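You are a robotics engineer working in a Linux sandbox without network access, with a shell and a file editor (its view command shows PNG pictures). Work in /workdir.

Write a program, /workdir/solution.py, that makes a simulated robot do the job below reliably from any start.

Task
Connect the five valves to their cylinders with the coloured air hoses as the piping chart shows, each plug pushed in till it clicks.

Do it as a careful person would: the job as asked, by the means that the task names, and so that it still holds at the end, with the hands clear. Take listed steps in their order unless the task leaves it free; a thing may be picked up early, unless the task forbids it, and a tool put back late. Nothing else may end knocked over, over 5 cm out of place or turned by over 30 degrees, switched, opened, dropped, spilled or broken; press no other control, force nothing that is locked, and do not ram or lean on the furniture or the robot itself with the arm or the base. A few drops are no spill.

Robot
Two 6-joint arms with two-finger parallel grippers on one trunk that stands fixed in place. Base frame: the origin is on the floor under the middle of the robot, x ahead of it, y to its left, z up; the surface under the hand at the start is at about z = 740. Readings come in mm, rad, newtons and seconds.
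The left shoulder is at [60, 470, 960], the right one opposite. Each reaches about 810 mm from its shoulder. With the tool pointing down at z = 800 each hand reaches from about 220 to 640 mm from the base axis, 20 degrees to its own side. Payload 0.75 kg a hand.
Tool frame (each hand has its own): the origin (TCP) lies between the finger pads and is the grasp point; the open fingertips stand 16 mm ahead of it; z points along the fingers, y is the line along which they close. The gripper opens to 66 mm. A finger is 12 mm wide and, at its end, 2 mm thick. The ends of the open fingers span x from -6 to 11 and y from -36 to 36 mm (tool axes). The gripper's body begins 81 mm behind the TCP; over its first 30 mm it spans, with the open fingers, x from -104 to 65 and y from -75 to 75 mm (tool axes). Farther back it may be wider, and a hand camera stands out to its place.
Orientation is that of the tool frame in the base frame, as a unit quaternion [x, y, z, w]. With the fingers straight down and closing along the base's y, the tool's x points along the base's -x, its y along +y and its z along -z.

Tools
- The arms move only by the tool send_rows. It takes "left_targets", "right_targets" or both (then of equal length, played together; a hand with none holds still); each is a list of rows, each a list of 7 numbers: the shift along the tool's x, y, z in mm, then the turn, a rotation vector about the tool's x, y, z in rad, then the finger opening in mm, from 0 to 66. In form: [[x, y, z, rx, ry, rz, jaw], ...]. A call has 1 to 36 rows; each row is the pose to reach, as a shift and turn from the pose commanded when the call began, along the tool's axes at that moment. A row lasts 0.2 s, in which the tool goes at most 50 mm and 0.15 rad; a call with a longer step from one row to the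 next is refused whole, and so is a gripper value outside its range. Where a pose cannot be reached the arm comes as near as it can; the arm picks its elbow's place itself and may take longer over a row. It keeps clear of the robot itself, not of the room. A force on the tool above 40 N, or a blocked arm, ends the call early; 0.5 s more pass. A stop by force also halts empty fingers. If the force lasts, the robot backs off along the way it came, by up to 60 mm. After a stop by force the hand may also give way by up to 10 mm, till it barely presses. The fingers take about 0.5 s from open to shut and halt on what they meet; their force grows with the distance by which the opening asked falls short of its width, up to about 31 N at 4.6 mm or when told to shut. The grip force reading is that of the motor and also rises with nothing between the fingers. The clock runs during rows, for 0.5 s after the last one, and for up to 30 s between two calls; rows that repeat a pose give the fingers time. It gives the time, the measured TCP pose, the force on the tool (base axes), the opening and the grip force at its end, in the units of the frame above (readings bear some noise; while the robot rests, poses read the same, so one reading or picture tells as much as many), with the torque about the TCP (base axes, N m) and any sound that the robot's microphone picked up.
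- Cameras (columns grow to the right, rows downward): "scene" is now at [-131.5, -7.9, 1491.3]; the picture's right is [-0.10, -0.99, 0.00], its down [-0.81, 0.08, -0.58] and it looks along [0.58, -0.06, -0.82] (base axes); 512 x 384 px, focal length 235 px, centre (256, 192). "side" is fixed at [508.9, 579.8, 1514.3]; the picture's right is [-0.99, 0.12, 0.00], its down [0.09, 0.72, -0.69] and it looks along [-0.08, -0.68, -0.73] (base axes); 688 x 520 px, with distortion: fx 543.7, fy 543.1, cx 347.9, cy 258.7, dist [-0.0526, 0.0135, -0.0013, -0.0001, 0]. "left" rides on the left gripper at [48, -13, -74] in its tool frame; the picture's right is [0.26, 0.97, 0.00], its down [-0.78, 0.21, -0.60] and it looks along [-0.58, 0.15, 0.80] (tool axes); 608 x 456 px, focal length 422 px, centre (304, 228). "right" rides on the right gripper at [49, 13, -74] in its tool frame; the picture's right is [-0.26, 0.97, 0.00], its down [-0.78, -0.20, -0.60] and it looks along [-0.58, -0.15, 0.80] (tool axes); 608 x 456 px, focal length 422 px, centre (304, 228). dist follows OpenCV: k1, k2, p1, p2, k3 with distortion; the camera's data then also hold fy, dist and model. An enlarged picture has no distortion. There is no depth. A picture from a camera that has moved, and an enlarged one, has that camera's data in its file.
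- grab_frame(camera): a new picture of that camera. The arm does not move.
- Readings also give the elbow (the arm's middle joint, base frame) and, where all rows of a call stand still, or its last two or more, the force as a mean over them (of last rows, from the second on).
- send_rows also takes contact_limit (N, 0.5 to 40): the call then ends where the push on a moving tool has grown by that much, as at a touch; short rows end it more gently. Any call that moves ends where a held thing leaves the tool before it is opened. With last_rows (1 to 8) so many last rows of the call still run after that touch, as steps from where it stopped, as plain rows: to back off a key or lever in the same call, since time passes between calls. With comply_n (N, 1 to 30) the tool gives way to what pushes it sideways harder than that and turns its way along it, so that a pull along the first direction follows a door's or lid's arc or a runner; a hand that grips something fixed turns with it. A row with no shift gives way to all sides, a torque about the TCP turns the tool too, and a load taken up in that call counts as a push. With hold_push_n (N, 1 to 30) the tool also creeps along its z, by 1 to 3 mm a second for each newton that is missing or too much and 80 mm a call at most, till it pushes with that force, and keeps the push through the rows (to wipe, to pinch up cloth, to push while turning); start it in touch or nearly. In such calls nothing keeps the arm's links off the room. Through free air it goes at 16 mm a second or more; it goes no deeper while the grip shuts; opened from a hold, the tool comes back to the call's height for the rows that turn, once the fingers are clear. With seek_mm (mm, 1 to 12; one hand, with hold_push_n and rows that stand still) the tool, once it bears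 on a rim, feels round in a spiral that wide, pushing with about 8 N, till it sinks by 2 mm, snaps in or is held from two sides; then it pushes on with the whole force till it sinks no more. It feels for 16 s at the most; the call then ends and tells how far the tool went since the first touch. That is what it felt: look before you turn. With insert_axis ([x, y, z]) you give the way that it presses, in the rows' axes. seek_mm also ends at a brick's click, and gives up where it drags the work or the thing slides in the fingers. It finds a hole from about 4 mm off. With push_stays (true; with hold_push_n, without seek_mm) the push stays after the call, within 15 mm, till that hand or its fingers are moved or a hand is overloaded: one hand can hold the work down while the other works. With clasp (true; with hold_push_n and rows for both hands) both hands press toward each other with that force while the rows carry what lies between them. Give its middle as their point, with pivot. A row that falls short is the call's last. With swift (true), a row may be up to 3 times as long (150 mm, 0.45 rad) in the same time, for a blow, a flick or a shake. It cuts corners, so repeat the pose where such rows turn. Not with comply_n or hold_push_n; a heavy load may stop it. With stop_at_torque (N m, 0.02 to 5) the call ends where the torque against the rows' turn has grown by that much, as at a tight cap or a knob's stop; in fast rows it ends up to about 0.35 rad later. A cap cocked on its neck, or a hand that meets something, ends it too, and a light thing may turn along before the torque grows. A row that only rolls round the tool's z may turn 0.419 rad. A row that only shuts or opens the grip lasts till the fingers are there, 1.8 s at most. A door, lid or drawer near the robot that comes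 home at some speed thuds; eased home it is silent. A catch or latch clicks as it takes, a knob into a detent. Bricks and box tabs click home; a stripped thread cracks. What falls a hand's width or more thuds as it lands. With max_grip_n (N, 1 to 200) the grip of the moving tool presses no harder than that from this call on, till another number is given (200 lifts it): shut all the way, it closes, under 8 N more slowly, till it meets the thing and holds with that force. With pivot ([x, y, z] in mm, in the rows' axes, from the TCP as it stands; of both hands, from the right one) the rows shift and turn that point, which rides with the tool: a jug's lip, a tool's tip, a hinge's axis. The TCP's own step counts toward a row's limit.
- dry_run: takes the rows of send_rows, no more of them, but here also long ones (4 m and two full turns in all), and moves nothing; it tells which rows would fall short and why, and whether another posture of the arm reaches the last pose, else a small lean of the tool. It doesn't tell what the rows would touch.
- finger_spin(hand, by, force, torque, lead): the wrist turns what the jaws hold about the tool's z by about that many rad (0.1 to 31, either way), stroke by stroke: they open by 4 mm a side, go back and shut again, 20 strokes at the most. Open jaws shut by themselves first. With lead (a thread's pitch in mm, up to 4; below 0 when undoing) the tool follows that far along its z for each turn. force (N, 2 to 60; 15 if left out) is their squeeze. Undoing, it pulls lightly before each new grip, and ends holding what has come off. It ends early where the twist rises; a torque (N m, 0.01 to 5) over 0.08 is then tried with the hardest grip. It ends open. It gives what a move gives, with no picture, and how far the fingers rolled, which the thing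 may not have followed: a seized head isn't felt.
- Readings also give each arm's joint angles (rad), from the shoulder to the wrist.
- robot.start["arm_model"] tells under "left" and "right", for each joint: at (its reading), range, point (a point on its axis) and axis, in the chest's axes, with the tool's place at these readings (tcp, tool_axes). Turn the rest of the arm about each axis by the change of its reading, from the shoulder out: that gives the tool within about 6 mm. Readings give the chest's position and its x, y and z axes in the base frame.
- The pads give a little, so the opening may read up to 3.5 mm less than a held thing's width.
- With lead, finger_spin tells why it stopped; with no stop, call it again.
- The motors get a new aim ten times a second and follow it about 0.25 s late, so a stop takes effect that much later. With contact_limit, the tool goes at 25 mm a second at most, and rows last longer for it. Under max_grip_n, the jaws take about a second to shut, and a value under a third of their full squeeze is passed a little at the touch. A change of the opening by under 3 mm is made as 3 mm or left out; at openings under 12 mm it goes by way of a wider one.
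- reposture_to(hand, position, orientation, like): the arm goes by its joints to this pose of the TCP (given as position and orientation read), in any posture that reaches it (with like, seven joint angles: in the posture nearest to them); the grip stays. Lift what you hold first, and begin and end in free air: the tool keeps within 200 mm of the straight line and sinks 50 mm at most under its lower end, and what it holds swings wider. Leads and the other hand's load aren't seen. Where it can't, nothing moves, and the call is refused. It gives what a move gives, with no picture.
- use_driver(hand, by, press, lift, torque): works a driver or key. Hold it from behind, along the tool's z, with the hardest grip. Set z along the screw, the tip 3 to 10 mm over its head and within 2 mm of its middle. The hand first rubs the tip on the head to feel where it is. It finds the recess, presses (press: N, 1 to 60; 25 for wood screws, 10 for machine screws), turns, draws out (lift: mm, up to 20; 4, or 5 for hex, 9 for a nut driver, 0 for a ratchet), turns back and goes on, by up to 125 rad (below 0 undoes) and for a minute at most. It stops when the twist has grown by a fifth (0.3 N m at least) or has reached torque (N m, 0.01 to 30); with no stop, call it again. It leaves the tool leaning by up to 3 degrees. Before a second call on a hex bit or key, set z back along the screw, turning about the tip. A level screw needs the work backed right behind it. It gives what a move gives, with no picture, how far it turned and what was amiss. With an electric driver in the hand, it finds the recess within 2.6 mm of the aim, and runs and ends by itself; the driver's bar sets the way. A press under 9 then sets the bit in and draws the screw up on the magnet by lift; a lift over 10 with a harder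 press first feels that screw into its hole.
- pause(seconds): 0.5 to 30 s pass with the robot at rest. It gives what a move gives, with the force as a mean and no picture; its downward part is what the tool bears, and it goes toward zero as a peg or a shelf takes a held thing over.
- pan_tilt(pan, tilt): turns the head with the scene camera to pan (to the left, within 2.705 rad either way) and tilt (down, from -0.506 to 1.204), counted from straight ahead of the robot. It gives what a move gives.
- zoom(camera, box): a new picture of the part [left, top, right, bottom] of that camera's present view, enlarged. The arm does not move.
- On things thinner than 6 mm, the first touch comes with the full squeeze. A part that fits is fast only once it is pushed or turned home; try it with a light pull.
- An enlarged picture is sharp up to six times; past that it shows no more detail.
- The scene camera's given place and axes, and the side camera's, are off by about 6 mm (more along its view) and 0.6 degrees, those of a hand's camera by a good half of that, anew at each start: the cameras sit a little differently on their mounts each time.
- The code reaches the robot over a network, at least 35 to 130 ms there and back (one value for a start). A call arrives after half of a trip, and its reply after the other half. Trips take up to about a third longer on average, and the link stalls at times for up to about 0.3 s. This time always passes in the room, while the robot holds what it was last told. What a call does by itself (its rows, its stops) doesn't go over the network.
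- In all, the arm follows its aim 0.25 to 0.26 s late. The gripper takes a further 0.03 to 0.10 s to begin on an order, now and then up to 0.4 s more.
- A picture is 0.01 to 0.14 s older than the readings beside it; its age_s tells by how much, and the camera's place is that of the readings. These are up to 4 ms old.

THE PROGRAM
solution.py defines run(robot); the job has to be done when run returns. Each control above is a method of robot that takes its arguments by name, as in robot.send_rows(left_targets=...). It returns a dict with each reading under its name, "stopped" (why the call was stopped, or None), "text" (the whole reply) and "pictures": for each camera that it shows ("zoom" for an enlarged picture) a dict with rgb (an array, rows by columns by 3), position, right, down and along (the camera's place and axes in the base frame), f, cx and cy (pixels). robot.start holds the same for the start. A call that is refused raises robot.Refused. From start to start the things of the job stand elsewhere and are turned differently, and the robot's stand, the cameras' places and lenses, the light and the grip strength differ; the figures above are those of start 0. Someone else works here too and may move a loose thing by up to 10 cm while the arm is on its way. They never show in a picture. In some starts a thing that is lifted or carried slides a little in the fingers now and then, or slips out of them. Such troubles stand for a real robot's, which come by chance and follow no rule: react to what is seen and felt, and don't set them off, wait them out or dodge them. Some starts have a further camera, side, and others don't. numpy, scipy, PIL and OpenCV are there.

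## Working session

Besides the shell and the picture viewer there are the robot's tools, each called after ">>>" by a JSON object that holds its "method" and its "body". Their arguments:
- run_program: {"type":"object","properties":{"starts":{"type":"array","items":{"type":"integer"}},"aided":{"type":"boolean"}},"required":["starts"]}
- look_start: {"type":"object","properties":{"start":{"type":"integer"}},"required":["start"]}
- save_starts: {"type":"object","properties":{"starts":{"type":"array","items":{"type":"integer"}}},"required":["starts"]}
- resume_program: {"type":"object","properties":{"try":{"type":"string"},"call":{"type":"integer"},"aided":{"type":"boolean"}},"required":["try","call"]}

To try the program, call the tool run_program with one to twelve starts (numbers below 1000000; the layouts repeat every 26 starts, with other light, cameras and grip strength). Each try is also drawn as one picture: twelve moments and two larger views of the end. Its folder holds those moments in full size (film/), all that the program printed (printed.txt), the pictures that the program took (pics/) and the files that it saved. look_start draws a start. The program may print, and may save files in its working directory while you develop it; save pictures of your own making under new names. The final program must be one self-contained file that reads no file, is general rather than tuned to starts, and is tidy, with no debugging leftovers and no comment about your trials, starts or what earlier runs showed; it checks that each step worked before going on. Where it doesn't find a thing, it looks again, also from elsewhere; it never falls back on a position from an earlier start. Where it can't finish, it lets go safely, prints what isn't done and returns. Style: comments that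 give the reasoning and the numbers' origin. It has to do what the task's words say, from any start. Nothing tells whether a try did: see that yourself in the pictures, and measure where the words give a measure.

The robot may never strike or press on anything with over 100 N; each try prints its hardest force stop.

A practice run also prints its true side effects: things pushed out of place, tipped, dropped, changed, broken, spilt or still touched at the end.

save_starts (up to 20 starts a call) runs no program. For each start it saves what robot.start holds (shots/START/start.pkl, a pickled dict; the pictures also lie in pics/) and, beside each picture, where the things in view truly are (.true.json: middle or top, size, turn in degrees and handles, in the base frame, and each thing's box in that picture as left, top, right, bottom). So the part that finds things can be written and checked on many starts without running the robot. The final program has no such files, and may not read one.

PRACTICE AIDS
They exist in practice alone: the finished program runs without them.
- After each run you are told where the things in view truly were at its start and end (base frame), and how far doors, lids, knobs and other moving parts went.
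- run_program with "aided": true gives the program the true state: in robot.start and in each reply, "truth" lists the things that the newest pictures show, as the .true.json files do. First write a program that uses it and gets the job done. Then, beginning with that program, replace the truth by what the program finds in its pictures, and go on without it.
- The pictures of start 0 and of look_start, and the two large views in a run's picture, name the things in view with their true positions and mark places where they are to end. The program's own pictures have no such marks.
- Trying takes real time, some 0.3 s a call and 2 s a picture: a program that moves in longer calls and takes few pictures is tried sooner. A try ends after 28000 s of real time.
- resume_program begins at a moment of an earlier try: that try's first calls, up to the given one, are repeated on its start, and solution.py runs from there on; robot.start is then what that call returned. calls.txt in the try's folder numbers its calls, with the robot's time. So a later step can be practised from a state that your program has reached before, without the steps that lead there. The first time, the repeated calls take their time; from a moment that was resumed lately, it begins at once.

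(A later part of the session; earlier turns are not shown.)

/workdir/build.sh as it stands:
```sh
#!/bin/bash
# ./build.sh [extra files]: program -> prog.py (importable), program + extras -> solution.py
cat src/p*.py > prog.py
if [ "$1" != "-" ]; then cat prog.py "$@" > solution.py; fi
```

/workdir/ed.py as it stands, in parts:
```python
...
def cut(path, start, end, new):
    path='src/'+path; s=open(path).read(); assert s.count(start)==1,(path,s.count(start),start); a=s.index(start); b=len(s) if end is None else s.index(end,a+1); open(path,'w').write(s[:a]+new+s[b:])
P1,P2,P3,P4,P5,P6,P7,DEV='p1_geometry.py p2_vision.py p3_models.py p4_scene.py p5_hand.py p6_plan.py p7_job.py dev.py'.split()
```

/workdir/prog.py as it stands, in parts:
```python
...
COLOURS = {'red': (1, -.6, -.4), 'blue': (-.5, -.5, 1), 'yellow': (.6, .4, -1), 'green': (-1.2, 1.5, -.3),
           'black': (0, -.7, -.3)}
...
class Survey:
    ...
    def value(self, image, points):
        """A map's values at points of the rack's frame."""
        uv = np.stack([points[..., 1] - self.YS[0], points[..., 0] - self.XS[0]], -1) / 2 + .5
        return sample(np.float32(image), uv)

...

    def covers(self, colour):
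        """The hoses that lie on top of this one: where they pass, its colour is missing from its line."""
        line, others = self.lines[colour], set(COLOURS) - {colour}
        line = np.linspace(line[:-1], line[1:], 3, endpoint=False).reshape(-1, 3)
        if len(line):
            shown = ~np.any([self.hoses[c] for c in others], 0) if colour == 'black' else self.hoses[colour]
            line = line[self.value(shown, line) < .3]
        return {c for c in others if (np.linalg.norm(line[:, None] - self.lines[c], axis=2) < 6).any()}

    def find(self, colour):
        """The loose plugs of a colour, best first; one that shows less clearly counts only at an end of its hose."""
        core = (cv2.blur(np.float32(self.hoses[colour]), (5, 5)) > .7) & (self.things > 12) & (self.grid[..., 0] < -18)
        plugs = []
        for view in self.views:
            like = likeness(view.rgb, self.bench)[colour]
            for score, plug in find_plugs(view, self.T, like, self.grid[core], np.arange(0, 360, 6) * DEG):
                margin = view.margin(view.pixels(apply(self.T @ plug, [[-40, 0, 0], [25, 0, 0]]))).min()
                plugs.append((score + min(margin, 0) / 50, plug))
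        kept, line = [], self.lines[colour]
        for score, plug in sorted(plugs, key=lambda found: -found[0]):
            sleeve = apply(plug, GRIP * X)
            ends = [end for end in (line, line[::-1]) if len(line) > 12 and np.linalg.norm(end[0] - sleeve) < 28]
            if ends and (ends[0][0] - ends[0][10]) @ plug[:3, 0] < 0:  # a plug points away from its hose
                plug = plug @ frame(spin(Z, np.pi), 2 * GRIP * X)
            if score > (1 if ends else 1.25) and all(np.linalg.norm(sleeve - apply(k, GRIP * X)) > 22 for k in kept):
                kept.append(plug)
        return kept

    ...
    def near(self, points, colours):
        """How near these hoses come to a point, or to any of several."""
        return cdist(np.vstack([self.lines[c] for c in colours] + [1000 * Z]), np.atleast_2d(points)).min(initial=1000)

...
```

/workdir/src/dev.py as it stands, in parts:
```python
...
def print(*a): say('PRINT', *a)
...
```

```bash
cd /workdir && cat t40.py t41.py t13.py; cat src/p2_vision.py | sed -n 1,80p; ls runs | tail -30
```

```text
from t13 import *
ims=[]
for a in sys.argv[1:]:
    run,want=a.split(':');want=list(map(int,want.split(',')))
    for n,views,cam,D in surveys('runs/'+run):
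        if n in want:
            S=Survey(views,cam);print(run,n,{c:o for c,o in S.over.items() if o})
            im,_=top_view(views,inverse(cam),np.arange(-300,20,.6),np.arange(-460,400,.6),LYING);ims.append(flip((255*(im[...,::-1]/255)**.75).astype('uint8')))
cv2.imwrite('v/a.png',np.vstack(ims))
from t13 import *
runs=['032_start%d'%s for s in range(52,64)]+['030_start38']+['028_start%d'%s for s in range(13,25)]+['030_start51']
ims=[]
for k,run in enumerate(runs):
    g=surveys('runs/'+run);next(g);n,views,cam,D=next(g)
    S=Survey(views,cam);print(k,' '.join('%s<%s'%(c,','.join(o)) for c,o in S.over.items() if o))
    im,_=top_view(views,inverse(cam),np.arange(-300,20,1.),np.arange(-460,380,1.),LYING);im=flip((255*(im[...,::-1]/255)**.75).astype('uint8'));cv2.putText(im,str(k),(3,25),0,.9,(255,255,255),2)
    if any(S.over.values()): ims.append(im)
mont(ims,3,'v/a.png')
from t12 import *
import sys,prog
def mkjob(run,D):
    class R: start=pickle.load(open('shots/%d/start.pkl'%(int(run.split('start')[1])%26),'rb'));Refused=Exception
    j=Job(R);j.colours=D['colours']
    for h,d in zip(j.hands,D['hands']): h.rack,h.mount,h.errors=d['rack'],d['mount'],d['errors']
    return j
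def desc(s):
    d=lambda T:'%s %.0f'%(np.round(T[:2,3]),heading(T)/DEG)
    return s and '%s %s %s cost %.0f %s lean %.0f roll %.0f %s %s %s'%(s.colour,PORTS[s.port],s.hand.side,s.cost,d(s.handle),s.grip.lean/DEG,s.grip.roll/DEG,'back'*s.grip.backward,'BARE'*bool(s.bare),('' if s.far is None else 'far %s'%s.far[:2]) if s.place is None else '-> '+d(s.place)+' SWING'*bool(s.via))
def setup(run,n,views,cam,D):
    j=mkjob(run,D);j.survey=S=Survey(views,cam);j.seated={p for p,c in enumerate(D['colours']) if S.shows_plug(p,c)}
    for p in list(j.seated):
        l=S.lines[D['colours'][p]]
        if not len(l) or np.linalg.norm(l[[0,-1],:2]-(0,PORT_Y[p]),axis=1).min()>35: j.seated.discard(p)
    return j
if __name__=='__main__':
    run=sys.argv[1];want=list(map(int,sys.argv[2:]))
    for n,views,cam,D in surveys(run):
        if want and n not in want: continue
        j=setup(run,n,views,cam,D)
        if want:
            old=j.step_for
            def spy(goal,ends,extra=0):
                s=old(goal,ends,extra);print('     ',goal.colour,PORTS[goal.port],[(round(w[0]),w[1].side[0]) for w in goal.ways],'|',desc(s));return s
            j.step_for=spy
        t=time.time();s=j.next_step();print(n,desc(s),'%.1fs'%(time.time()-t))


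# ---------------------------------------------------------------- fitting edge models to pictures

# Weights of red, green and blue that rise across an edge; ANY takes a change of any kind.
BRIGHT = np.ones(3) / 3
BRASS = np.array([.5, .5, -1])
PAPER = np.array([2.3, .3, -1.6])  # warm white on bluish grey
GREENISH = np.array([-1., 2, -1])
ANY = np.zeros(3)


def sample(image, uv):
    """Values at pixel coordinates in which the first pixel spans 0 to 1."""
    grid = (np.asarray(uv, np.float32) - .5).reshape(-1, uv.shape[-2] if uv.ndim > 2 else 1, 2)
    values = cv2.remap(image, grid[..., 0], grid[..., 1], cv2.INTER_LINEAR, borderMode=cv2.BORDER_REPLICATE)
    return values.reshape(uv.shape[:-1] + image.shape[2:])


class View:
    """A picture with its lens, and a mask of what the robot's own parts hide."""

    def __init__(self, picture):
        self.rgb = cv2.GaussianBlur(np.asarray(picture['rgb'], np.float32)[..., :3], (0, 0), .7)
        self.f = float(picture['f'])
        self.centre = np.array([picture['cx'], picture['cy']], float)
        self.size = np.array(self.rgb.shape[1::-1])
        axes = np.array([picture['right'], picture['down'], picture['along']], float).T
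        self.pose = frame(nearest_rotation(axes), picture['position'])
        self.hidden = np.zeros(self.rgb.shape[:2], np.uint8)

    def pixels(self, points):
        return self.centre + self.f * points[..., :2] / np.maximum(points[..., 2:], 1.)

    def margin(self, uv):
        return np.minimum(uv, self.size - uv).min(-1)

    def outline(self, points, image, value, grow=0):
        """Paints the convex hull of points (camera frame), grown by some pixels."""
        hull = cv2.convexHull(np.clip(16 * (self.pixels(points) - .5), -1e5, 1e5).astype(np.int32))
        cv2.fillConvexPoly(image, hull, value, shift=4)
        if grow:
            cv2.polylines(image, [hull], True, value, 2 * grow, shift=4)

    def hide(self, points, grow):
        self.outline(points, self.hidden, 255, grow)


class Edges:
    """Points on the edges of a model.

    Each has a tangent, a side toward which the weighted colour rises, the model's accuracy
    there (mm) and the least step that counts (as a share of the brightness).
    """

    def __init__(self):
        self.rows = []

    def add(self, points, tangents, sides, weights, accuracy, least):
        n = len(points)
        self.rows.append(np.c_[points, np.broadcast_to(tangents, (n, 3)), np.broadcast_to(sides, (n, 3)),
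                               np.tile([*weights, accuracy, least], (n, 1))])

    def line(self, a, b, side, *rest, pitch=2.5):
        a, b = np.array(a, float), np.array(b, float)
        n = max(2, int(np.linalg.norm(b - a) / pitch))
        self.add(a + np.outer((np.arange(n) + .5) / n, b - a), unit(b - a), side, *rest)

    def table(self):
        return np.vstack(self.rows)


POINT, TANGENT, SIDE, WEIGHTS = (np.s_[:, i:i + 3] for i in (0, 3, 6, 9))
ACCURACY, LEAST = np.s_[:, 12], np.s_[:, 13]


def project_edges(view, edges, T):
    """The edges in sight, with their pixels, their normals and the pixels per mm."""
    points = apply(T, edges[POINT])
    uv = view.pixels(points)
028_start21
028_start22
028_start23
028_start24
029_start22
030_start27
030_start29
030_start30
030_start31
030_start34
030_start35
030_start38
030_start42
030_start46
030_start48
030_start49
030_start51
031_start48
032_start52
032_start53
032_start54
032_start55
032_start56
032_start57
032_start58
032_start59
032_start60
032_start61
032_start62
032_start63
```

```bash
cd /workdir && ./sum.sh runs/032_start58 runs/032_start59 runs/032_start61 runs/032_start57 | cut -c1-220
```

```text
== runs/032_start58
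31 R green E [-58 -283] -95 l0 r18 cr 0.00 c-92 LAY [-115 -283] -95 
53 R green E [-118 -284] -100 l40 r0 cr 0.00 c104 PLUG far [-150 -424] <heard: thud, thud> x + OK
120 R green L4 [-155 -416] -69 l40 r0 cr 0.00 c-194 PLUG + OK
162 R black D [-234 -331] -89 l40 r0 cr 0.00 c233 PLUG far [-125 -387] + OK
214 R black LIFT [-142 -378] -69 l40 r0 cr 0.00 c-188 !something is in the way of a finger
236 R black LIFT [-141 -378] -69 l20 r0 cr 0.00 c-129 LAY [-115 -298] -69 
258 R black LIFT [-176 -347] -74 l40 r0 cr 0.65 c-103 !something is in the way of a finger
282 R black LIFT [-175 -351] -74 l20 r0 cr 0.50 c-43 !something is in the way of a finger
304 R black LIFT [-197 -257] -82 l0 r0 BARE cr 0.00 c44 LAY [-219 -137] -82 
326 R black LIFT [-238 -166] -151 l0 r0 back BARE cr 0.00 c126 LAY [-175 -192] -102 SWING <heard: thud, thud> <heard: thud>
351 R black LIFT [-163 -376] -84 l40 r-12 cr 0.00 c104 PLUG + OK
398 R yellow L2 [-225 -498] -99 l40 r0 cr 0.00 c314 PLUG far [-150 -175] + OK
449 R yellow C [-178 -175] -79 l40 r0 cr 1.00 c-70 !something is in the way of a finger
471 R yellow C [-179 -174] -80 l20 r0 cr 1.00 c-69 LAY [-193 -94] -80 
494 R yellow C [-271 -125] -99 l40 r-12 cr 0.00 c-188 PLUG + OK
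== runs/032_start59
31 R green E [-162 -251] -87 l40 r0 cr 0.00 c169 PLUG far [-150 -424] x + OK
103 R green L4 [-171 -421] -75 l40 r0 cr 0.00 c-200 PLUG + OK
146 L yellow C [-44 298] 87 l40 r-24 cr 0.00 c187 PLUG far [-125 345] + OK
200 L yellow L2 [-148 341] 75 l20 r0 cr 1.00 c-80 LAY [-115 301] 75 
227 L yellow L2 [-118 306] 59 l40 r0 cr 0.00 c-200 PLUG + OK
269 R blue B [-264 -149] -96 l40 r0 cr 0.00 c258 PLUG far [-150 -298] + OK
318 R blue L3 [-175 -294] -77 l40 r0 cr 0.00 c-200 PLUG + OK
359 L red A [-41 409] 24 l20 r36 cr 0.00 c310 LAY [-115 329] 24 
385 L red A [-110 347] 39 l40 r0 cr 0.00 c118 PLUG far [-130 354] + OK
436 L red L1 [-121 362] 51 l40 r0 cr 0.00 c-200 PLUG + OK
476 R black D [-228 -132] -96 l40 r0 cr 0.00 c212 PLUG far [-150 -382] + OK
531 R black LIFT [-162 -377] -71 l40 r0 cr 0.00 c-194 PLUG x x + OK
== runs/032_start61
31 L yellow C [-30 201] 89 l0 r36 back cr 0.00 c-31 LAY [-167 321] 89 
57 L yellow C [-165 320] 92 l40 r0 cr 0.00 c58 PLUG far [-150 340] + OK
106 L yellow L2 [-176 340] 86 l40 r0 cr 0.00 c-200 PLUG + OK
147 R black D [-200 -73] -110 l0 r0 BARE cr 0.00 c292 LAY [-219 -113] -110 
169 R blue B [-248 -288] -85 l40 r0 cr 0.00 c312 PLUG far [-150 -298] + OK
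220 R blue L3 [-173 -294] -76 l40 r0 cr 0.00 c-200 PLUG + OK
261 R green E [-141 -258] -102 l40 r0 cr 0.00 c329 PLUG far [-150 -424] x <heard: thud, thud, thud, thud> x + OK
350 R green L4 [-275 -79] 169 l0 r0 back BARE cr 0.00 c-21 LAY [-175 -233] -102 SWING
374 R green L4 [-154 -417] -77 l40 r0 cr 0.00 c-200 PLUG + OK
== runs/032_start57
31 L red A [-113 119] 91 l0 r0 cr 0.17 c230 LAY [-115 279] 91 
57 R black D [-256 -320] -90 l40 r0 cr 0.00 c198 PLUG far [-150 -382] <heard: thud> x + OK
127 R black LIFT [-205 -380] -84 l40 r0 cr 0.00 c-188 PLUG + OK
170 L red A [-112 281] 95 l40 r-12 cr 0.00 c38 PLUG far [-130 354] STOP x + OK
266 L red L1 [-235 405] 89 l40 r0 cr 0.00 c-195 PLUG + OK
309 R blue B [-138 -100] 80 l20 r0 cr 1.00 c277 !something is in the way of a finger
330 R blue B [-133 -102] 76 l40 r0 cr 1.00 c170 !something is in the way of a finger
352 R blue B [-176 -460] -82 l15 r0 BARE cr 0.00 c161 LAY [-167 -380] -82 
373 R blue B [-166 -476] -93 l40 r0 cr 0.00 c89 PLUG far [-150 -298] + OK
424 R blue L3 [-168 -286] -72 l40 r0 cr 0.00 c-200 PLUG + OK
467 R green E [-130 -228] -76 l40 r0 cr 1.00 c262 !it is not where it was
478 R green E [-130 -228] -76 l20 r0 cr 1.00 c145 !it is not where it was
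489 R green E [-129 -228] -75 l40 r0 cr 1.00 c225 !it is not where it was
500 R green E [-130 -228] -76 l40 r-12 cr 1.00 c284 !it is not where it was
511 R yellow C [-78 157] 84 l40 r0 cr 0.00 c282 LAY [-141 157] 34 
532 R yellow L2 [-82 -246] -64 l40 r0 cr 0.01 c372 PLUG far [-150 -175] x + OK
600 R yellow C [-189 -170] -87 l40 r0 cr 0.00 c-200 PLUG + OK
642 R green E [-121 213] 89 l40 r-12 cr 0.00 c473 PLUG far [-150 -424] + OK
690 R green L4 [-157 -418] -73 l40 r0 cr 0.00 c-194 PLUG + OK
```

```bash
cd /workdir && ls runs/032_start58/*survey* | head -3; for s in 57 58 59 61; do ls runs/032_start$s/*survey* | head -2; done; python3 t40.py 032_start57:31 032_start58:31 032_start59:31 032_start61:31
```

```text
runs/032_start58/d0007_survey.jpg
runs/032_start58/d0031_survey.jpg
runs/032_start58/d0053_survey.jpg
runs/032_start57/d0007_survey.jpg
runs/032_start57/d0031_survey.jpg
runs/032_start58/d0007_survey.jpg
runs/032_start58/d0031_survey.jpg
runs/032_start59/d0007_survey.jpg
runs/032_start59/d0031_survey.jpg
runs/032_start61/d0007_survey.jpg
runs/032_start61/d0031_survey.jpg
032_start57 31 {'red': {'black'}, 'blue': {'black'}, 'yellow': {'black'}, 'green': {'black'}, 'black': {'green', 'blue'}}
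032_start58 31 {'red': {'green', 'yellow'}, 'green': {'red'}}
032_start59 31 {'red': {'yellow'}, 'yellow': {'red'}}
032_start61 31 {'red': {'black'}, 'green': {'red'}, 'black': {'red', 'green'}}
```

View /workdir/v/a.png

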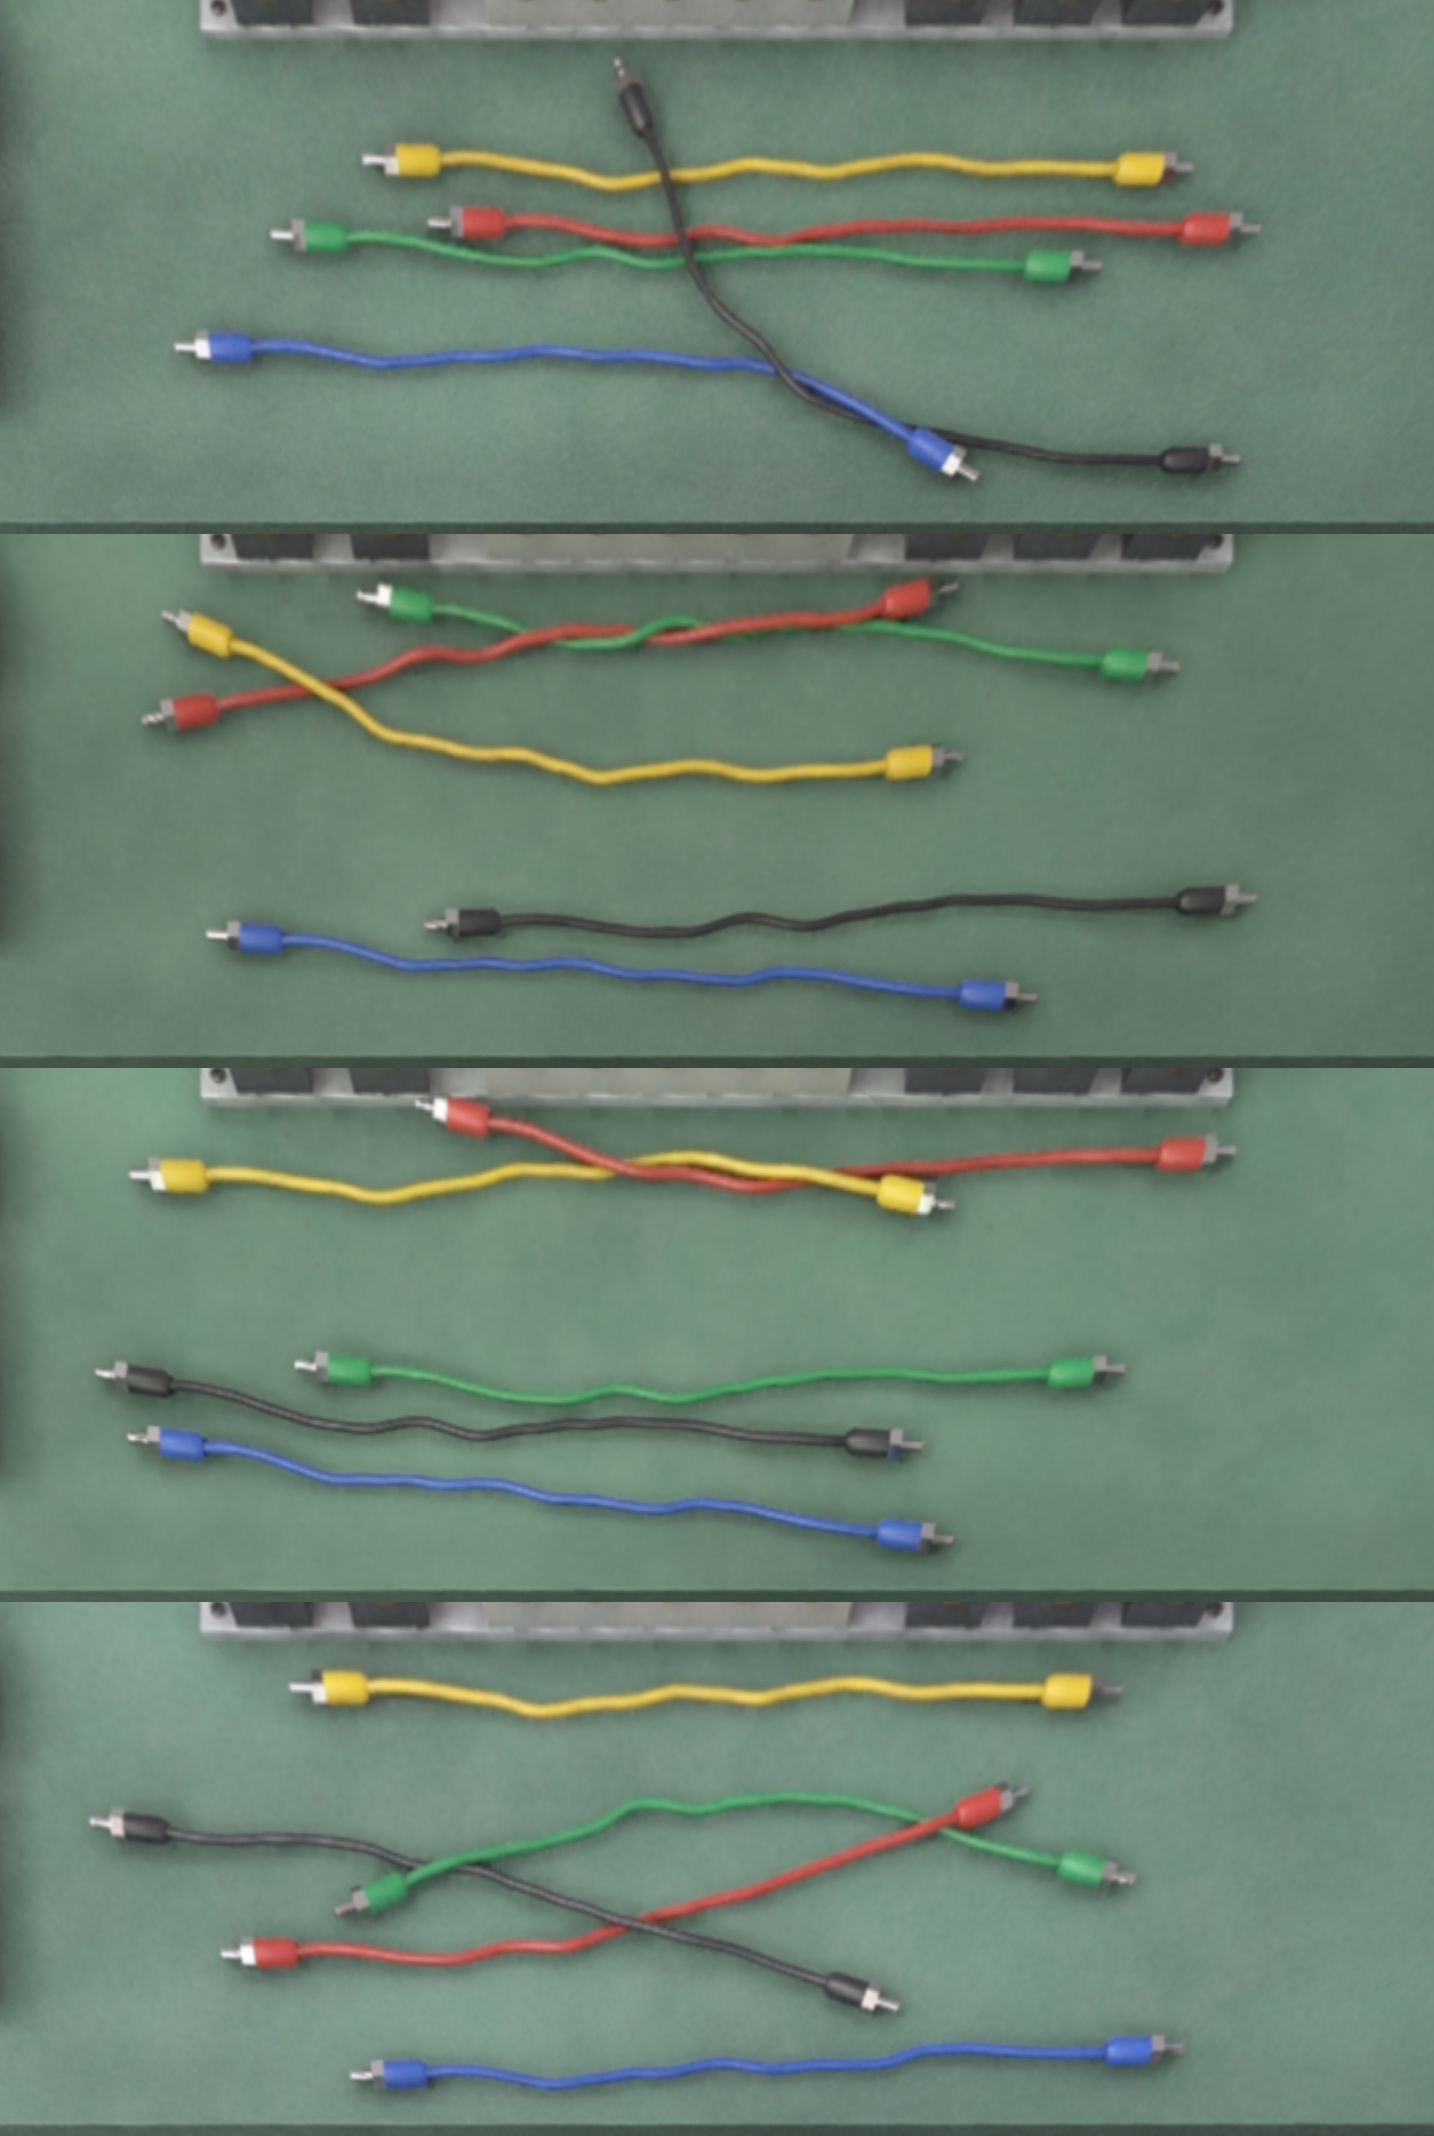

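```bash
cd /workdir && cp -r src old/src_032 && cat ed.py && python3 - <<'E'
from ed import *
cut(P4,"    def covers(self, colour):","    def find(self, colour):",'''    def gaps(self, colour):
        """The places on a hose's line where its colour is missing."""
        line = self.lines[colour]
        line = np.linspace(line[:-1], line[1:], 3, endpoint=False).reshape(-1, 3)
        return line[self.value(self.hoses[colour], line) < .3] if len(line) else line

    def covers(self, colour):
        """The hoses that lie on top of this one and so break its line.

        Black cannot be told from a shadow; it is under those that cross it unbroken.
        """
        others = set(COLOURS) - {colour}
        if colour != 'black':
            return {c for c in others if self.near(self.gaps(colour), [c]) < 6}
        apart = lambda points, others: cdist(points, np.vstack([others, 1000 * Z])).min(1)
        return {c for c in others if ((apart(self.lines[c], self.lines[colour]) < 4.5)
                                      & (apart(self.lines[c], self.gaps(c)) > 25)).any()}

''')
E
./build.sh - && python3 t41.py
```

```text
def sub(path, old, new):
    path='src/'+path; s=open(path).read(); assert s.count(old)==1, (path, s.count(old), old[:70]); open(path,'w').write(s.replace(old,new))
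def cut(path, start, end, new):
    path='src/'+path; s=open(path).read(); assert s.count(start)==1,(path,s.count(start),start); a=s.index(start); b=len(s) if end is None else s.index(end,a+1); open(path,'w').write(s[:a]+new+s[b:])
P1,P2,P3,P4,P5,P6,P7,DEV='p1_geometry.py p2_vision.py p3_models.py p4_scene.py p5_hand.py p6_plan.py p7_job.py dev.py'.split()
0 
1 
2 red<green
3 yellow<green green<black black<red
4 
5 red<black blue<black yellow<black green<black black<blue
6 red<yellow,green green<red
7 red<yellow yellow<red
8 green<black
9 red<black green<red black<green
10 
11 red<yellow
12 red<black
13 red<yellow
14 yellow<black green<red,black black<red
15 yellow<red,green
16 
17 green<red
18 yellow<black green<black black<red
19 blue<green black<blue,green
20 red<green yellow<red
21 
22 green<yellow
23 red<green green<yellow
24 red<green green<yellow
25 blue<black
```

View /workdir/v/a.png

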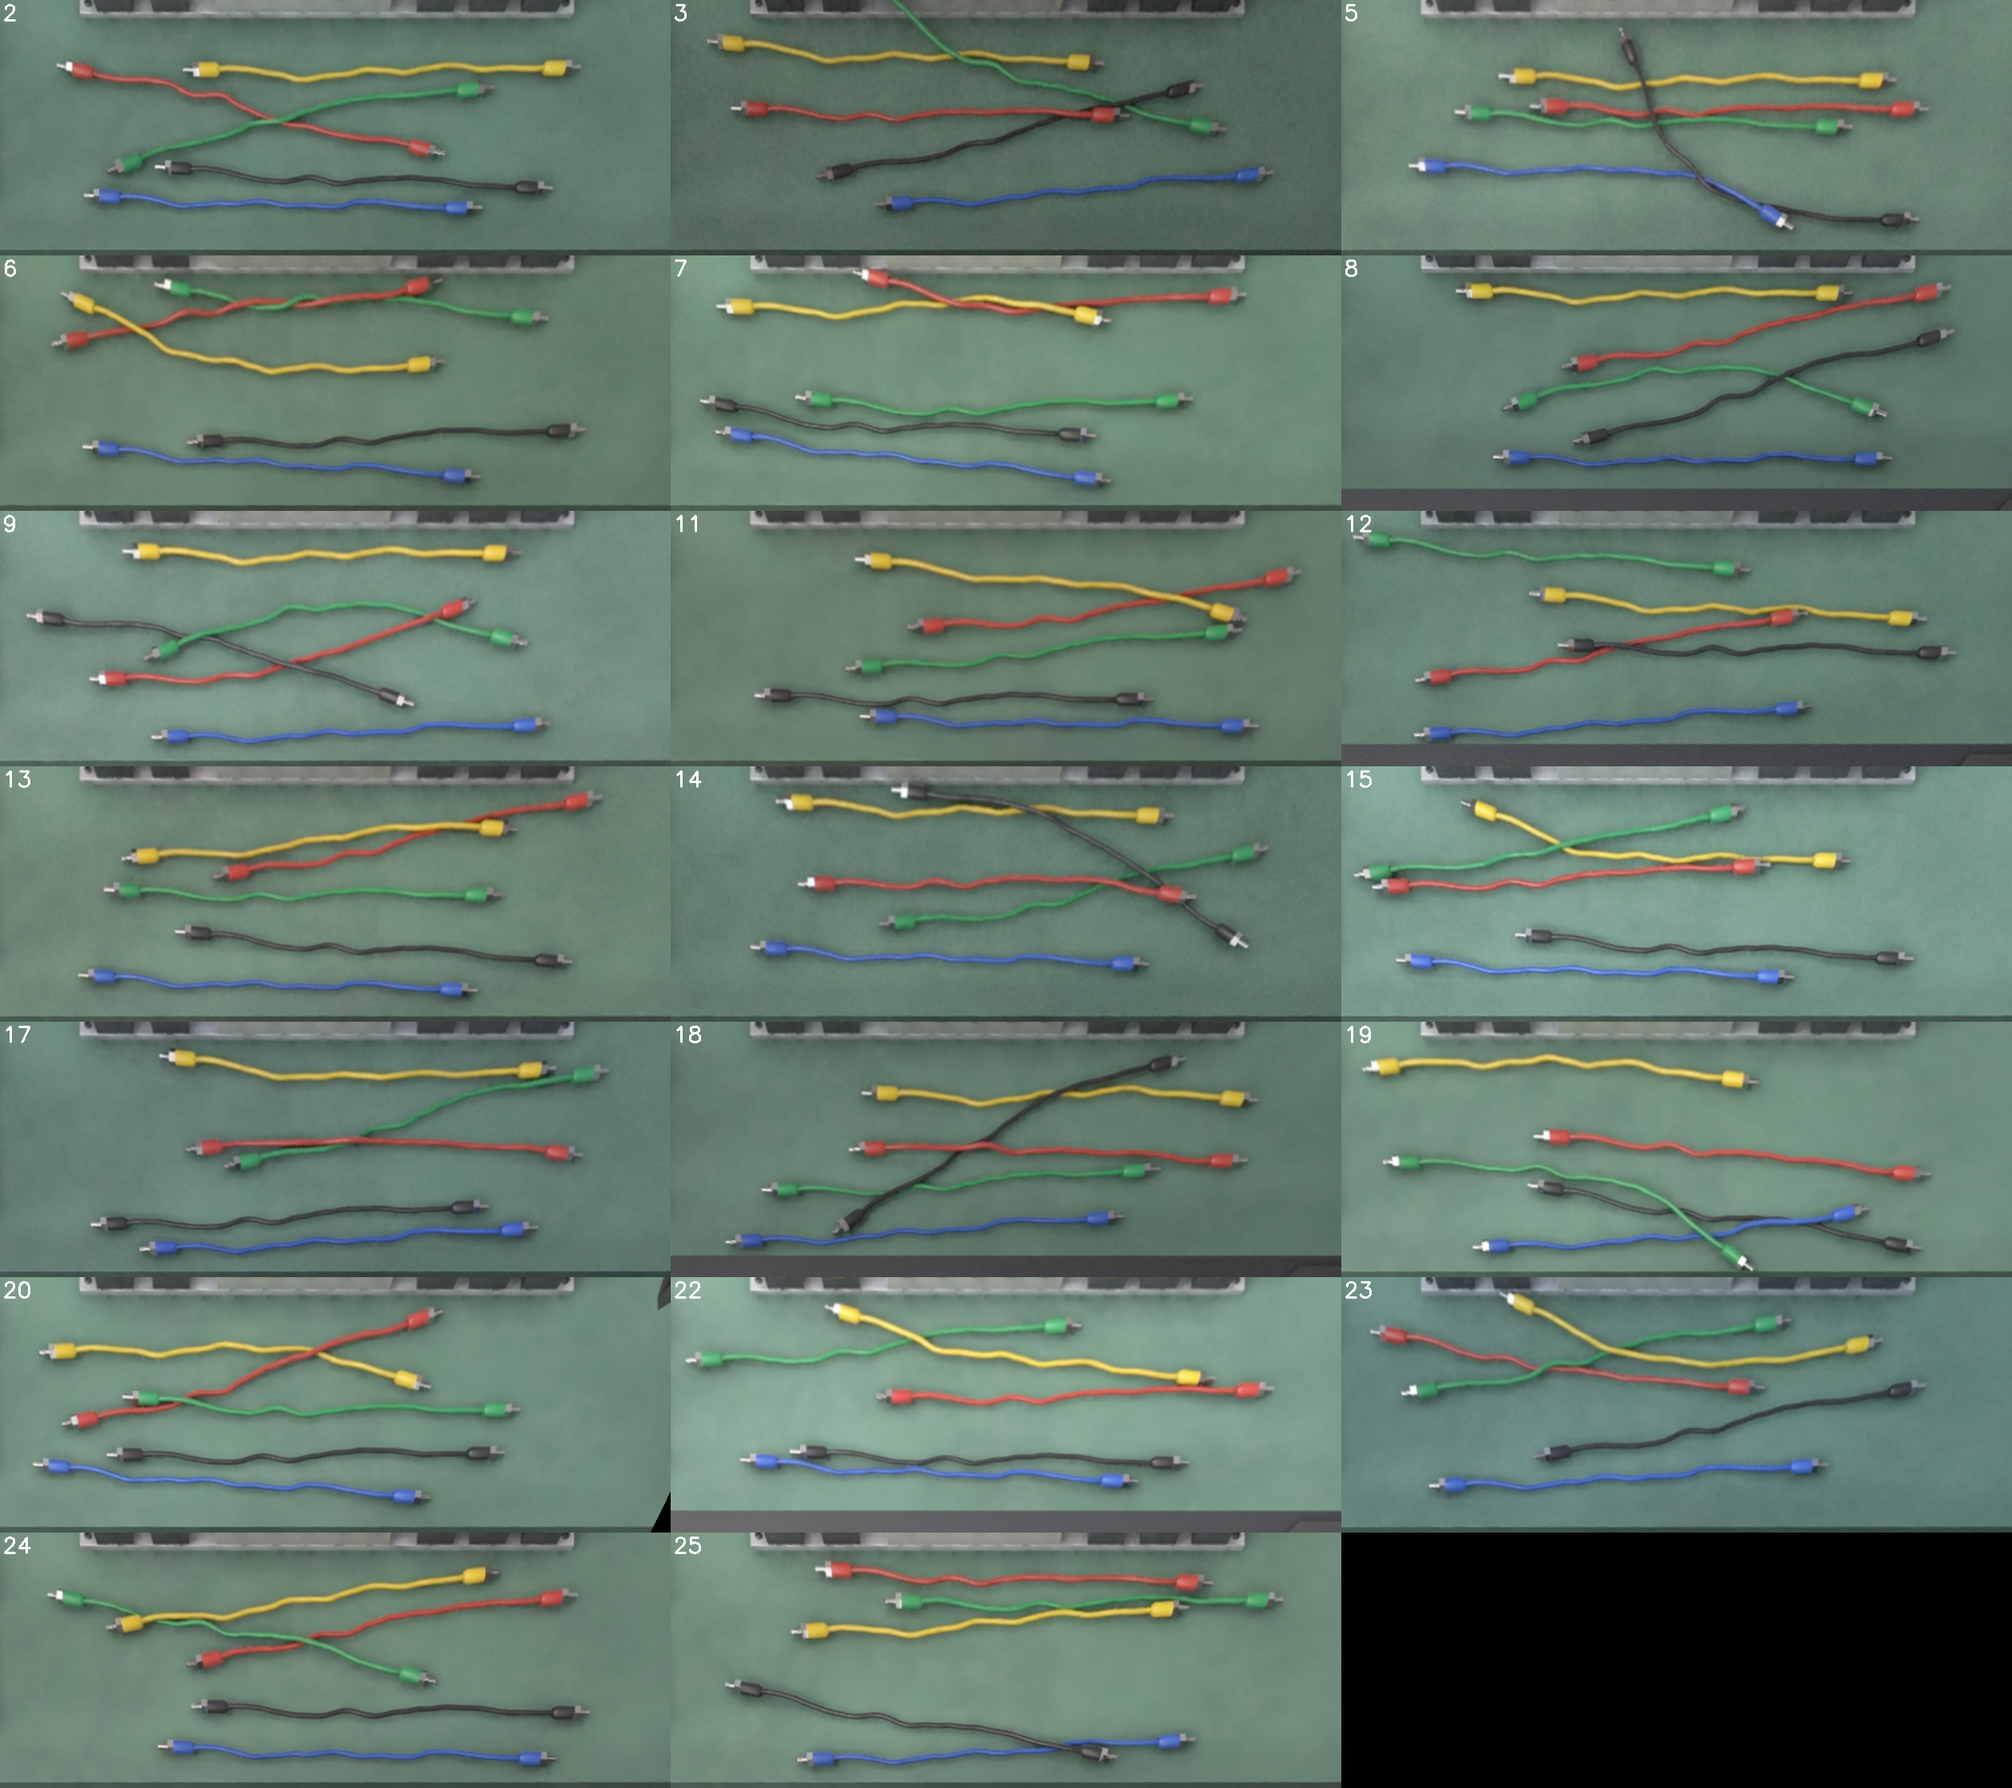

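```bash
cd /workdir && cat > t42.py <<'E'
import glob,re,numpy as np,collections
R=collections.defaultdict(list)
for f in glob.glob('runs/03[02]_start*/dev.txt'):
    bare=False;k=0
    for l in open(f):
        if ' TAKE ' in l: bare='BARE' in l;k=0;col=l.split()[4]
        m=re.search(r' spot \[\s*(\S+)\s+(\S+)\s+(\S+?)\s*\]',l)
        if m and not bare:
            k+=1;R[(col=='black',min(k,2))].append(float(m.group(3))+31.3)
for k in sorted(R): print(k,len(R[k]),np.percentile(R[k],[0,1,5,25,50,75,95,100]).round(1))
E
python3 t42.py; grep -n "def fit_plug" -A32 src/p3_models.py
```

```text
(False, 1) 253 [-2.2 -1.7 -1.2 -0.6  0.   0.6  1.3  2.6]
(False, 2) 258 [-2.  -1.6 -1.  -0.3  0.1  0.6  1.3  2.7]
(True, 1) 53 [-7.7 -6.3 -4.8 -3.9 -3.4 -3.  -1.9  1.3]
(True, 2) 52 [-3.4 -3.2 -3.1 -2.2 -1.9 -1.5 -1.2 -0.7]
179:def fit_plug(view, colour, T, prior, search=True):
180-    """Fits a plug near T (plug to camera), after a search through all that the prior allows."""
181-    pose = lambda x: T @ nudge([*x[:3], 0, *x[4:]]) @ frame(spin(X, x[3]))
182-    fit = lambda x, reaches: Fit([view], lambda eye: plug_edges(eye, colour), pose, prior, reaches, x)
183-    if not search:
184-        return fit(None, [4, 3, 2, 2])
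185-    doubt, firmness = np.sqrt(np.diag(prior)), np.linalg.inv(prior)
186-    ray, per_pixel = T[:3, :3].T @ unit(T[:3, 3]), T[2, 3] / view.f
187-    matcher = Matcher(view, int(3 * doubt[:3].max() / per_pixel * .7))
188-    moves = matcher.shifts @ T[:2, :3] * per_pixel
189-
190-    def tries(deviation, step):
191-        """Steps of a size that shifts the outline by 3 pixels when it is 100 mm from the camera."""
192-        step *= T[2, 3] / 100
193-        return np.arange(-round(2 * deviation / step), round(2 * deviation / step) + 1) * step
194-
195-    starts = []
196-    for roll in np.arange(-30, 30, 10) * DEG:
197-        edges, found = plug_edges(inverse(pose([0, 0, 0, roll, 0, 0]))[:3, 3], colour), []
198-        for depth, pitch, yaw in itertools.product(tries(np.sqrt(ray @ prior[:3, :3] @ ray), 4),
199-                                                   tries(doubt[4], 3 * DEG), tries(doubt[5], 4 * DEG)):
200-            x = np.r_[depth * ray, roll, pitch, yaw]
201-            places = x[:3] + moves
202-            odd = ((places @ firmness[:3, :3]) * places).sum(-1) + x[3:] @ firmness[3:, 3:] @ x[3:]
203-            scores = matcher.scores(edges, pose(x)) - .004 * odd
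204-            found.append((scores.max(), *places.reshape(-1, 3)[scores.argmax()], *x[3:]))
205-        starts.append(max(found))
206-    fits = [(score, fit(x, [3, 2, 2])) for score, *x in sorted(starts)[-3:]]
207-    return max(fits, key=lambda f: f[0] + f[1].share / 2)[1]
208-
209-
210-def hose_edges(eye, colour):
211-    """Outline of a short piece of hose along X, as seen from a point."""
```

```bash
cd /workdir && sed -n 120,178p src/p3_models.py; sed -n 208,252p src/p3_models.py; ./sum.sh runs/028_* runs/030_* runs/032_* | grep PLUG | awk '{c=$3; n[c]++; x=gsub(/ x/," x"); m[c]+=x; if(x) f[c]++} END{for(c in n) print c,n[c],f[c],m[c]}'
```

```text
            edges.line(a + HEX_REAR * X, a + HEX_FRONT * X, np.cross(X, a) - a, ANY, .1, .06, pitch=1.6)
    bare = HEX_FRONT + 1 + max(0, (HEX_FRONT - eye[0]) / aside) * 9
    if bare < TIP - 3:
        flanks(bare, NIPPLE, TIP - 1, NIPPLE, ANY, .2, .1)
    return edges.table()


def likeness(rgb, bench):
    """How much each pixel looks like each hose, 0 to 1, by colour ratios that the bench's green calibrates."""
    r, g, b = np.moveaxis(np.log((rgb + 10) / (np.float32(bench) + 10)), -1, 0)
    u, v = g - r, g - b
    # In (u, v) the bench is at 0, 0; grey -0.26, -0.14; red -1.2, -0.1; blue 0, -0.7;
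    # yellow -0.4, 1; green 0.55, 0.3. Black is a grey half as bright as the bench.
    above = lambda value, low, high: np.clip((value - low) / (high - low), 0, 1)
    return {'red': above(u, -.5, -.8) * above(v, .45, .25),
            'blue': above(v, -.28, -.42) * above(u, -.3, -.15),
            'yellow': above(v, .4, .6) * above(abs(u + .4), .35, .22),
            'green': above(u, .15, .3) * above(v, -.05, .05),
            'black': above(g, -.25, -.45) * above(u, -.06, -.14) * above(u, -.5, -.4) * above(abs(v + .12), .22, .15)}


def find_plugs(view, T, like, places, yaws):
    """Lying plugs of one colour as (score, frame), best first, tried with the sleeve at each place and heading.

    The colour counts for a plug on the sleeve and the hose's stub, and against it beside and ahead;
    a clear plug scores 1.4, the same plug taken back to front about 1.
    """
    uv = view.pixels(apply(T, places))
    places = places[(view.margin(uv) > 6) & (sample(like, uv) > .5)][:4000] if len(places) else places
    if not len(places):
        return []
    axis = np.c_[np.cos(yaws), np.sin(yaws), 0 * yaws]
    ray = places - inverse(T)[:3, 3]
    side = np.cross(axis, (ray / np.linalg.norm(ray, axis=1, keepdims=True))[:, None])
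    sine = np.linalg.norm(side, axis=-1, keepdims=True)
    # Seen aslant, the sleeve's round ends cover this much more of its axis.
    side, overhang = side / sine, SLEEVE * np.sqrt(1 - np.minimum(sine, 1) ** 2) / sine

    def mean(alongs, acrosses):
        total = 0
        for along, across in itertools.product(alongs, acrosses):
            uv = view.pixels(apply(T, places[:, None] + along * axis + across * side))
            total = total + np.where(sample(view.hidden, uv) > 0, .5, sample(like, uv))
        return total / len(alongs) / len(acrosses)

    score = (mean((-8, -3, 3, 8), (-5, 0, 5)) - .6 * mean((-8, 0, 8), (-10, 10))
             - .5 * mean((13 + overhang, 17 + overhang), (-4, 0, 4)) - .4 * mean((-17 - overhang,), (-7, 7))
             + .4 * mean((-17 - overhang, -23 - overhang), (0,)))
    plugs = []
    while score.max() > .5 and len(plugs) < 4:
        i, k = np.unravel_index(score.argmax(), score.shape)
        near = np.linalg.norm(places - places[i], axis=1) < 22
        rows, columns = np.nonzero((score > score[i, k] - .04) & near[:, None] & (axis @ axis[k] > .8))
        way = unit(axis[columns].mean(0))
        plugs.append((score[i, k], frame(spin(Z, np.arctan2(way[1], way[0])), places[rows].mean(0) - GRIP * way)))
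        score[near] = 0
    return plugs




def hose_edges(eye, colour):
    """Outline of a short piece of hose along X, as seen from a point."""
    edges, toward = Edges(), unit(eye * (0, 1, 1))
    for k in (-1, 1):
        out = HOSE_RADIUS / (eye @ toward) * toward + k * np.cross(X, toward)
        edges.line(HOSE_RADIUS * out - 14 * X, HOSE_RADIUS * out + 14 * X, -out, COLOURS[colour], .15, .08, pitch=1)
    return edges.table()


def find_hose(view, colour, T):
    """The frame on the axis of a bare hose that passes near the frame T (to camera), or None.

    The camera looks along the hose, so its heading and its place across are sought first.
    How wide it shows there tells its height to some 4 mm, for it may arch far above the bench.
    """
    ground = view.pixels(apply(T, np.mgrid[-42:43:3, -45:46:3, -3:-2].reshape(3, -1).T))
    ground = ground[(view.margin(ground) > 1) & (sample(view.hidden, ground) == 0)]
    if len(ground) < 50:
        return None
    like = likeness(view.rgb, np.median(sample(view.rgb, ground), 0))[colour]
    like = np.where(view.hidden > 0, np.float32(.4), like)
    stretch = np.mgrid[-18:19:3, -2:3:2, 0:1].reshape(3, -1).T
    tries = [frame(spin(Z, yaw), across * Y) for yaw in np.arange(-30, 31, 3) * DEG for across in range(-24, 25)]
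    scores = np.array([sample(like, view.pixels(apply(T @ F, stretch))).mean() - abs(F[1, 3]) / 400 for F in tries])
    if scores.max() < .55:
        return None
    F = np.mean([F for F, score in zip(tries, scores) if score > scores.max() - .04], 0)
    T = T @ frame(spin(Z, heading(F)), F[:3, 3])
    _, aside, above = inverse(T)[:3, 3]
    pose = lambda x: T @ nudge([0, x[0] + x[1] * aside / above, x[1], 0, 0, x[2]])
    fit = Fit([view], lambda eye: hose_edges(eye, colour), pose, np.diag([2, 15, 5 * DEG]) ** 2, [5, 4, 3, 2, 2])
    return fit.pose if fit.share > .4 else T


def box(xs, ys, zs):
    return np.array([xs, ys, zs], float).T


# What the rack fills, as boxes of lowest and highest corner.
RACK_BOXES = np.array([box((4, 80), (-335, 275), (-40, -31)), box((4, 80), (-108, 108), (-31, 60))]
                      + [box(xs, (y - half, y + half), (-31, top - 25 * (name == 'LIFT')))
                         for port, (name, y) in enumerate(zip(PORTS, PORT_Y)) if port not in VALVES
                         for xs, half, top in (((4, 52), 23, 135), ((18, 38), 10, 165))])
red 68 15 19
yellow 75 22 35
black 74 16 20
blue 71 19 24
green 74 23 36
```

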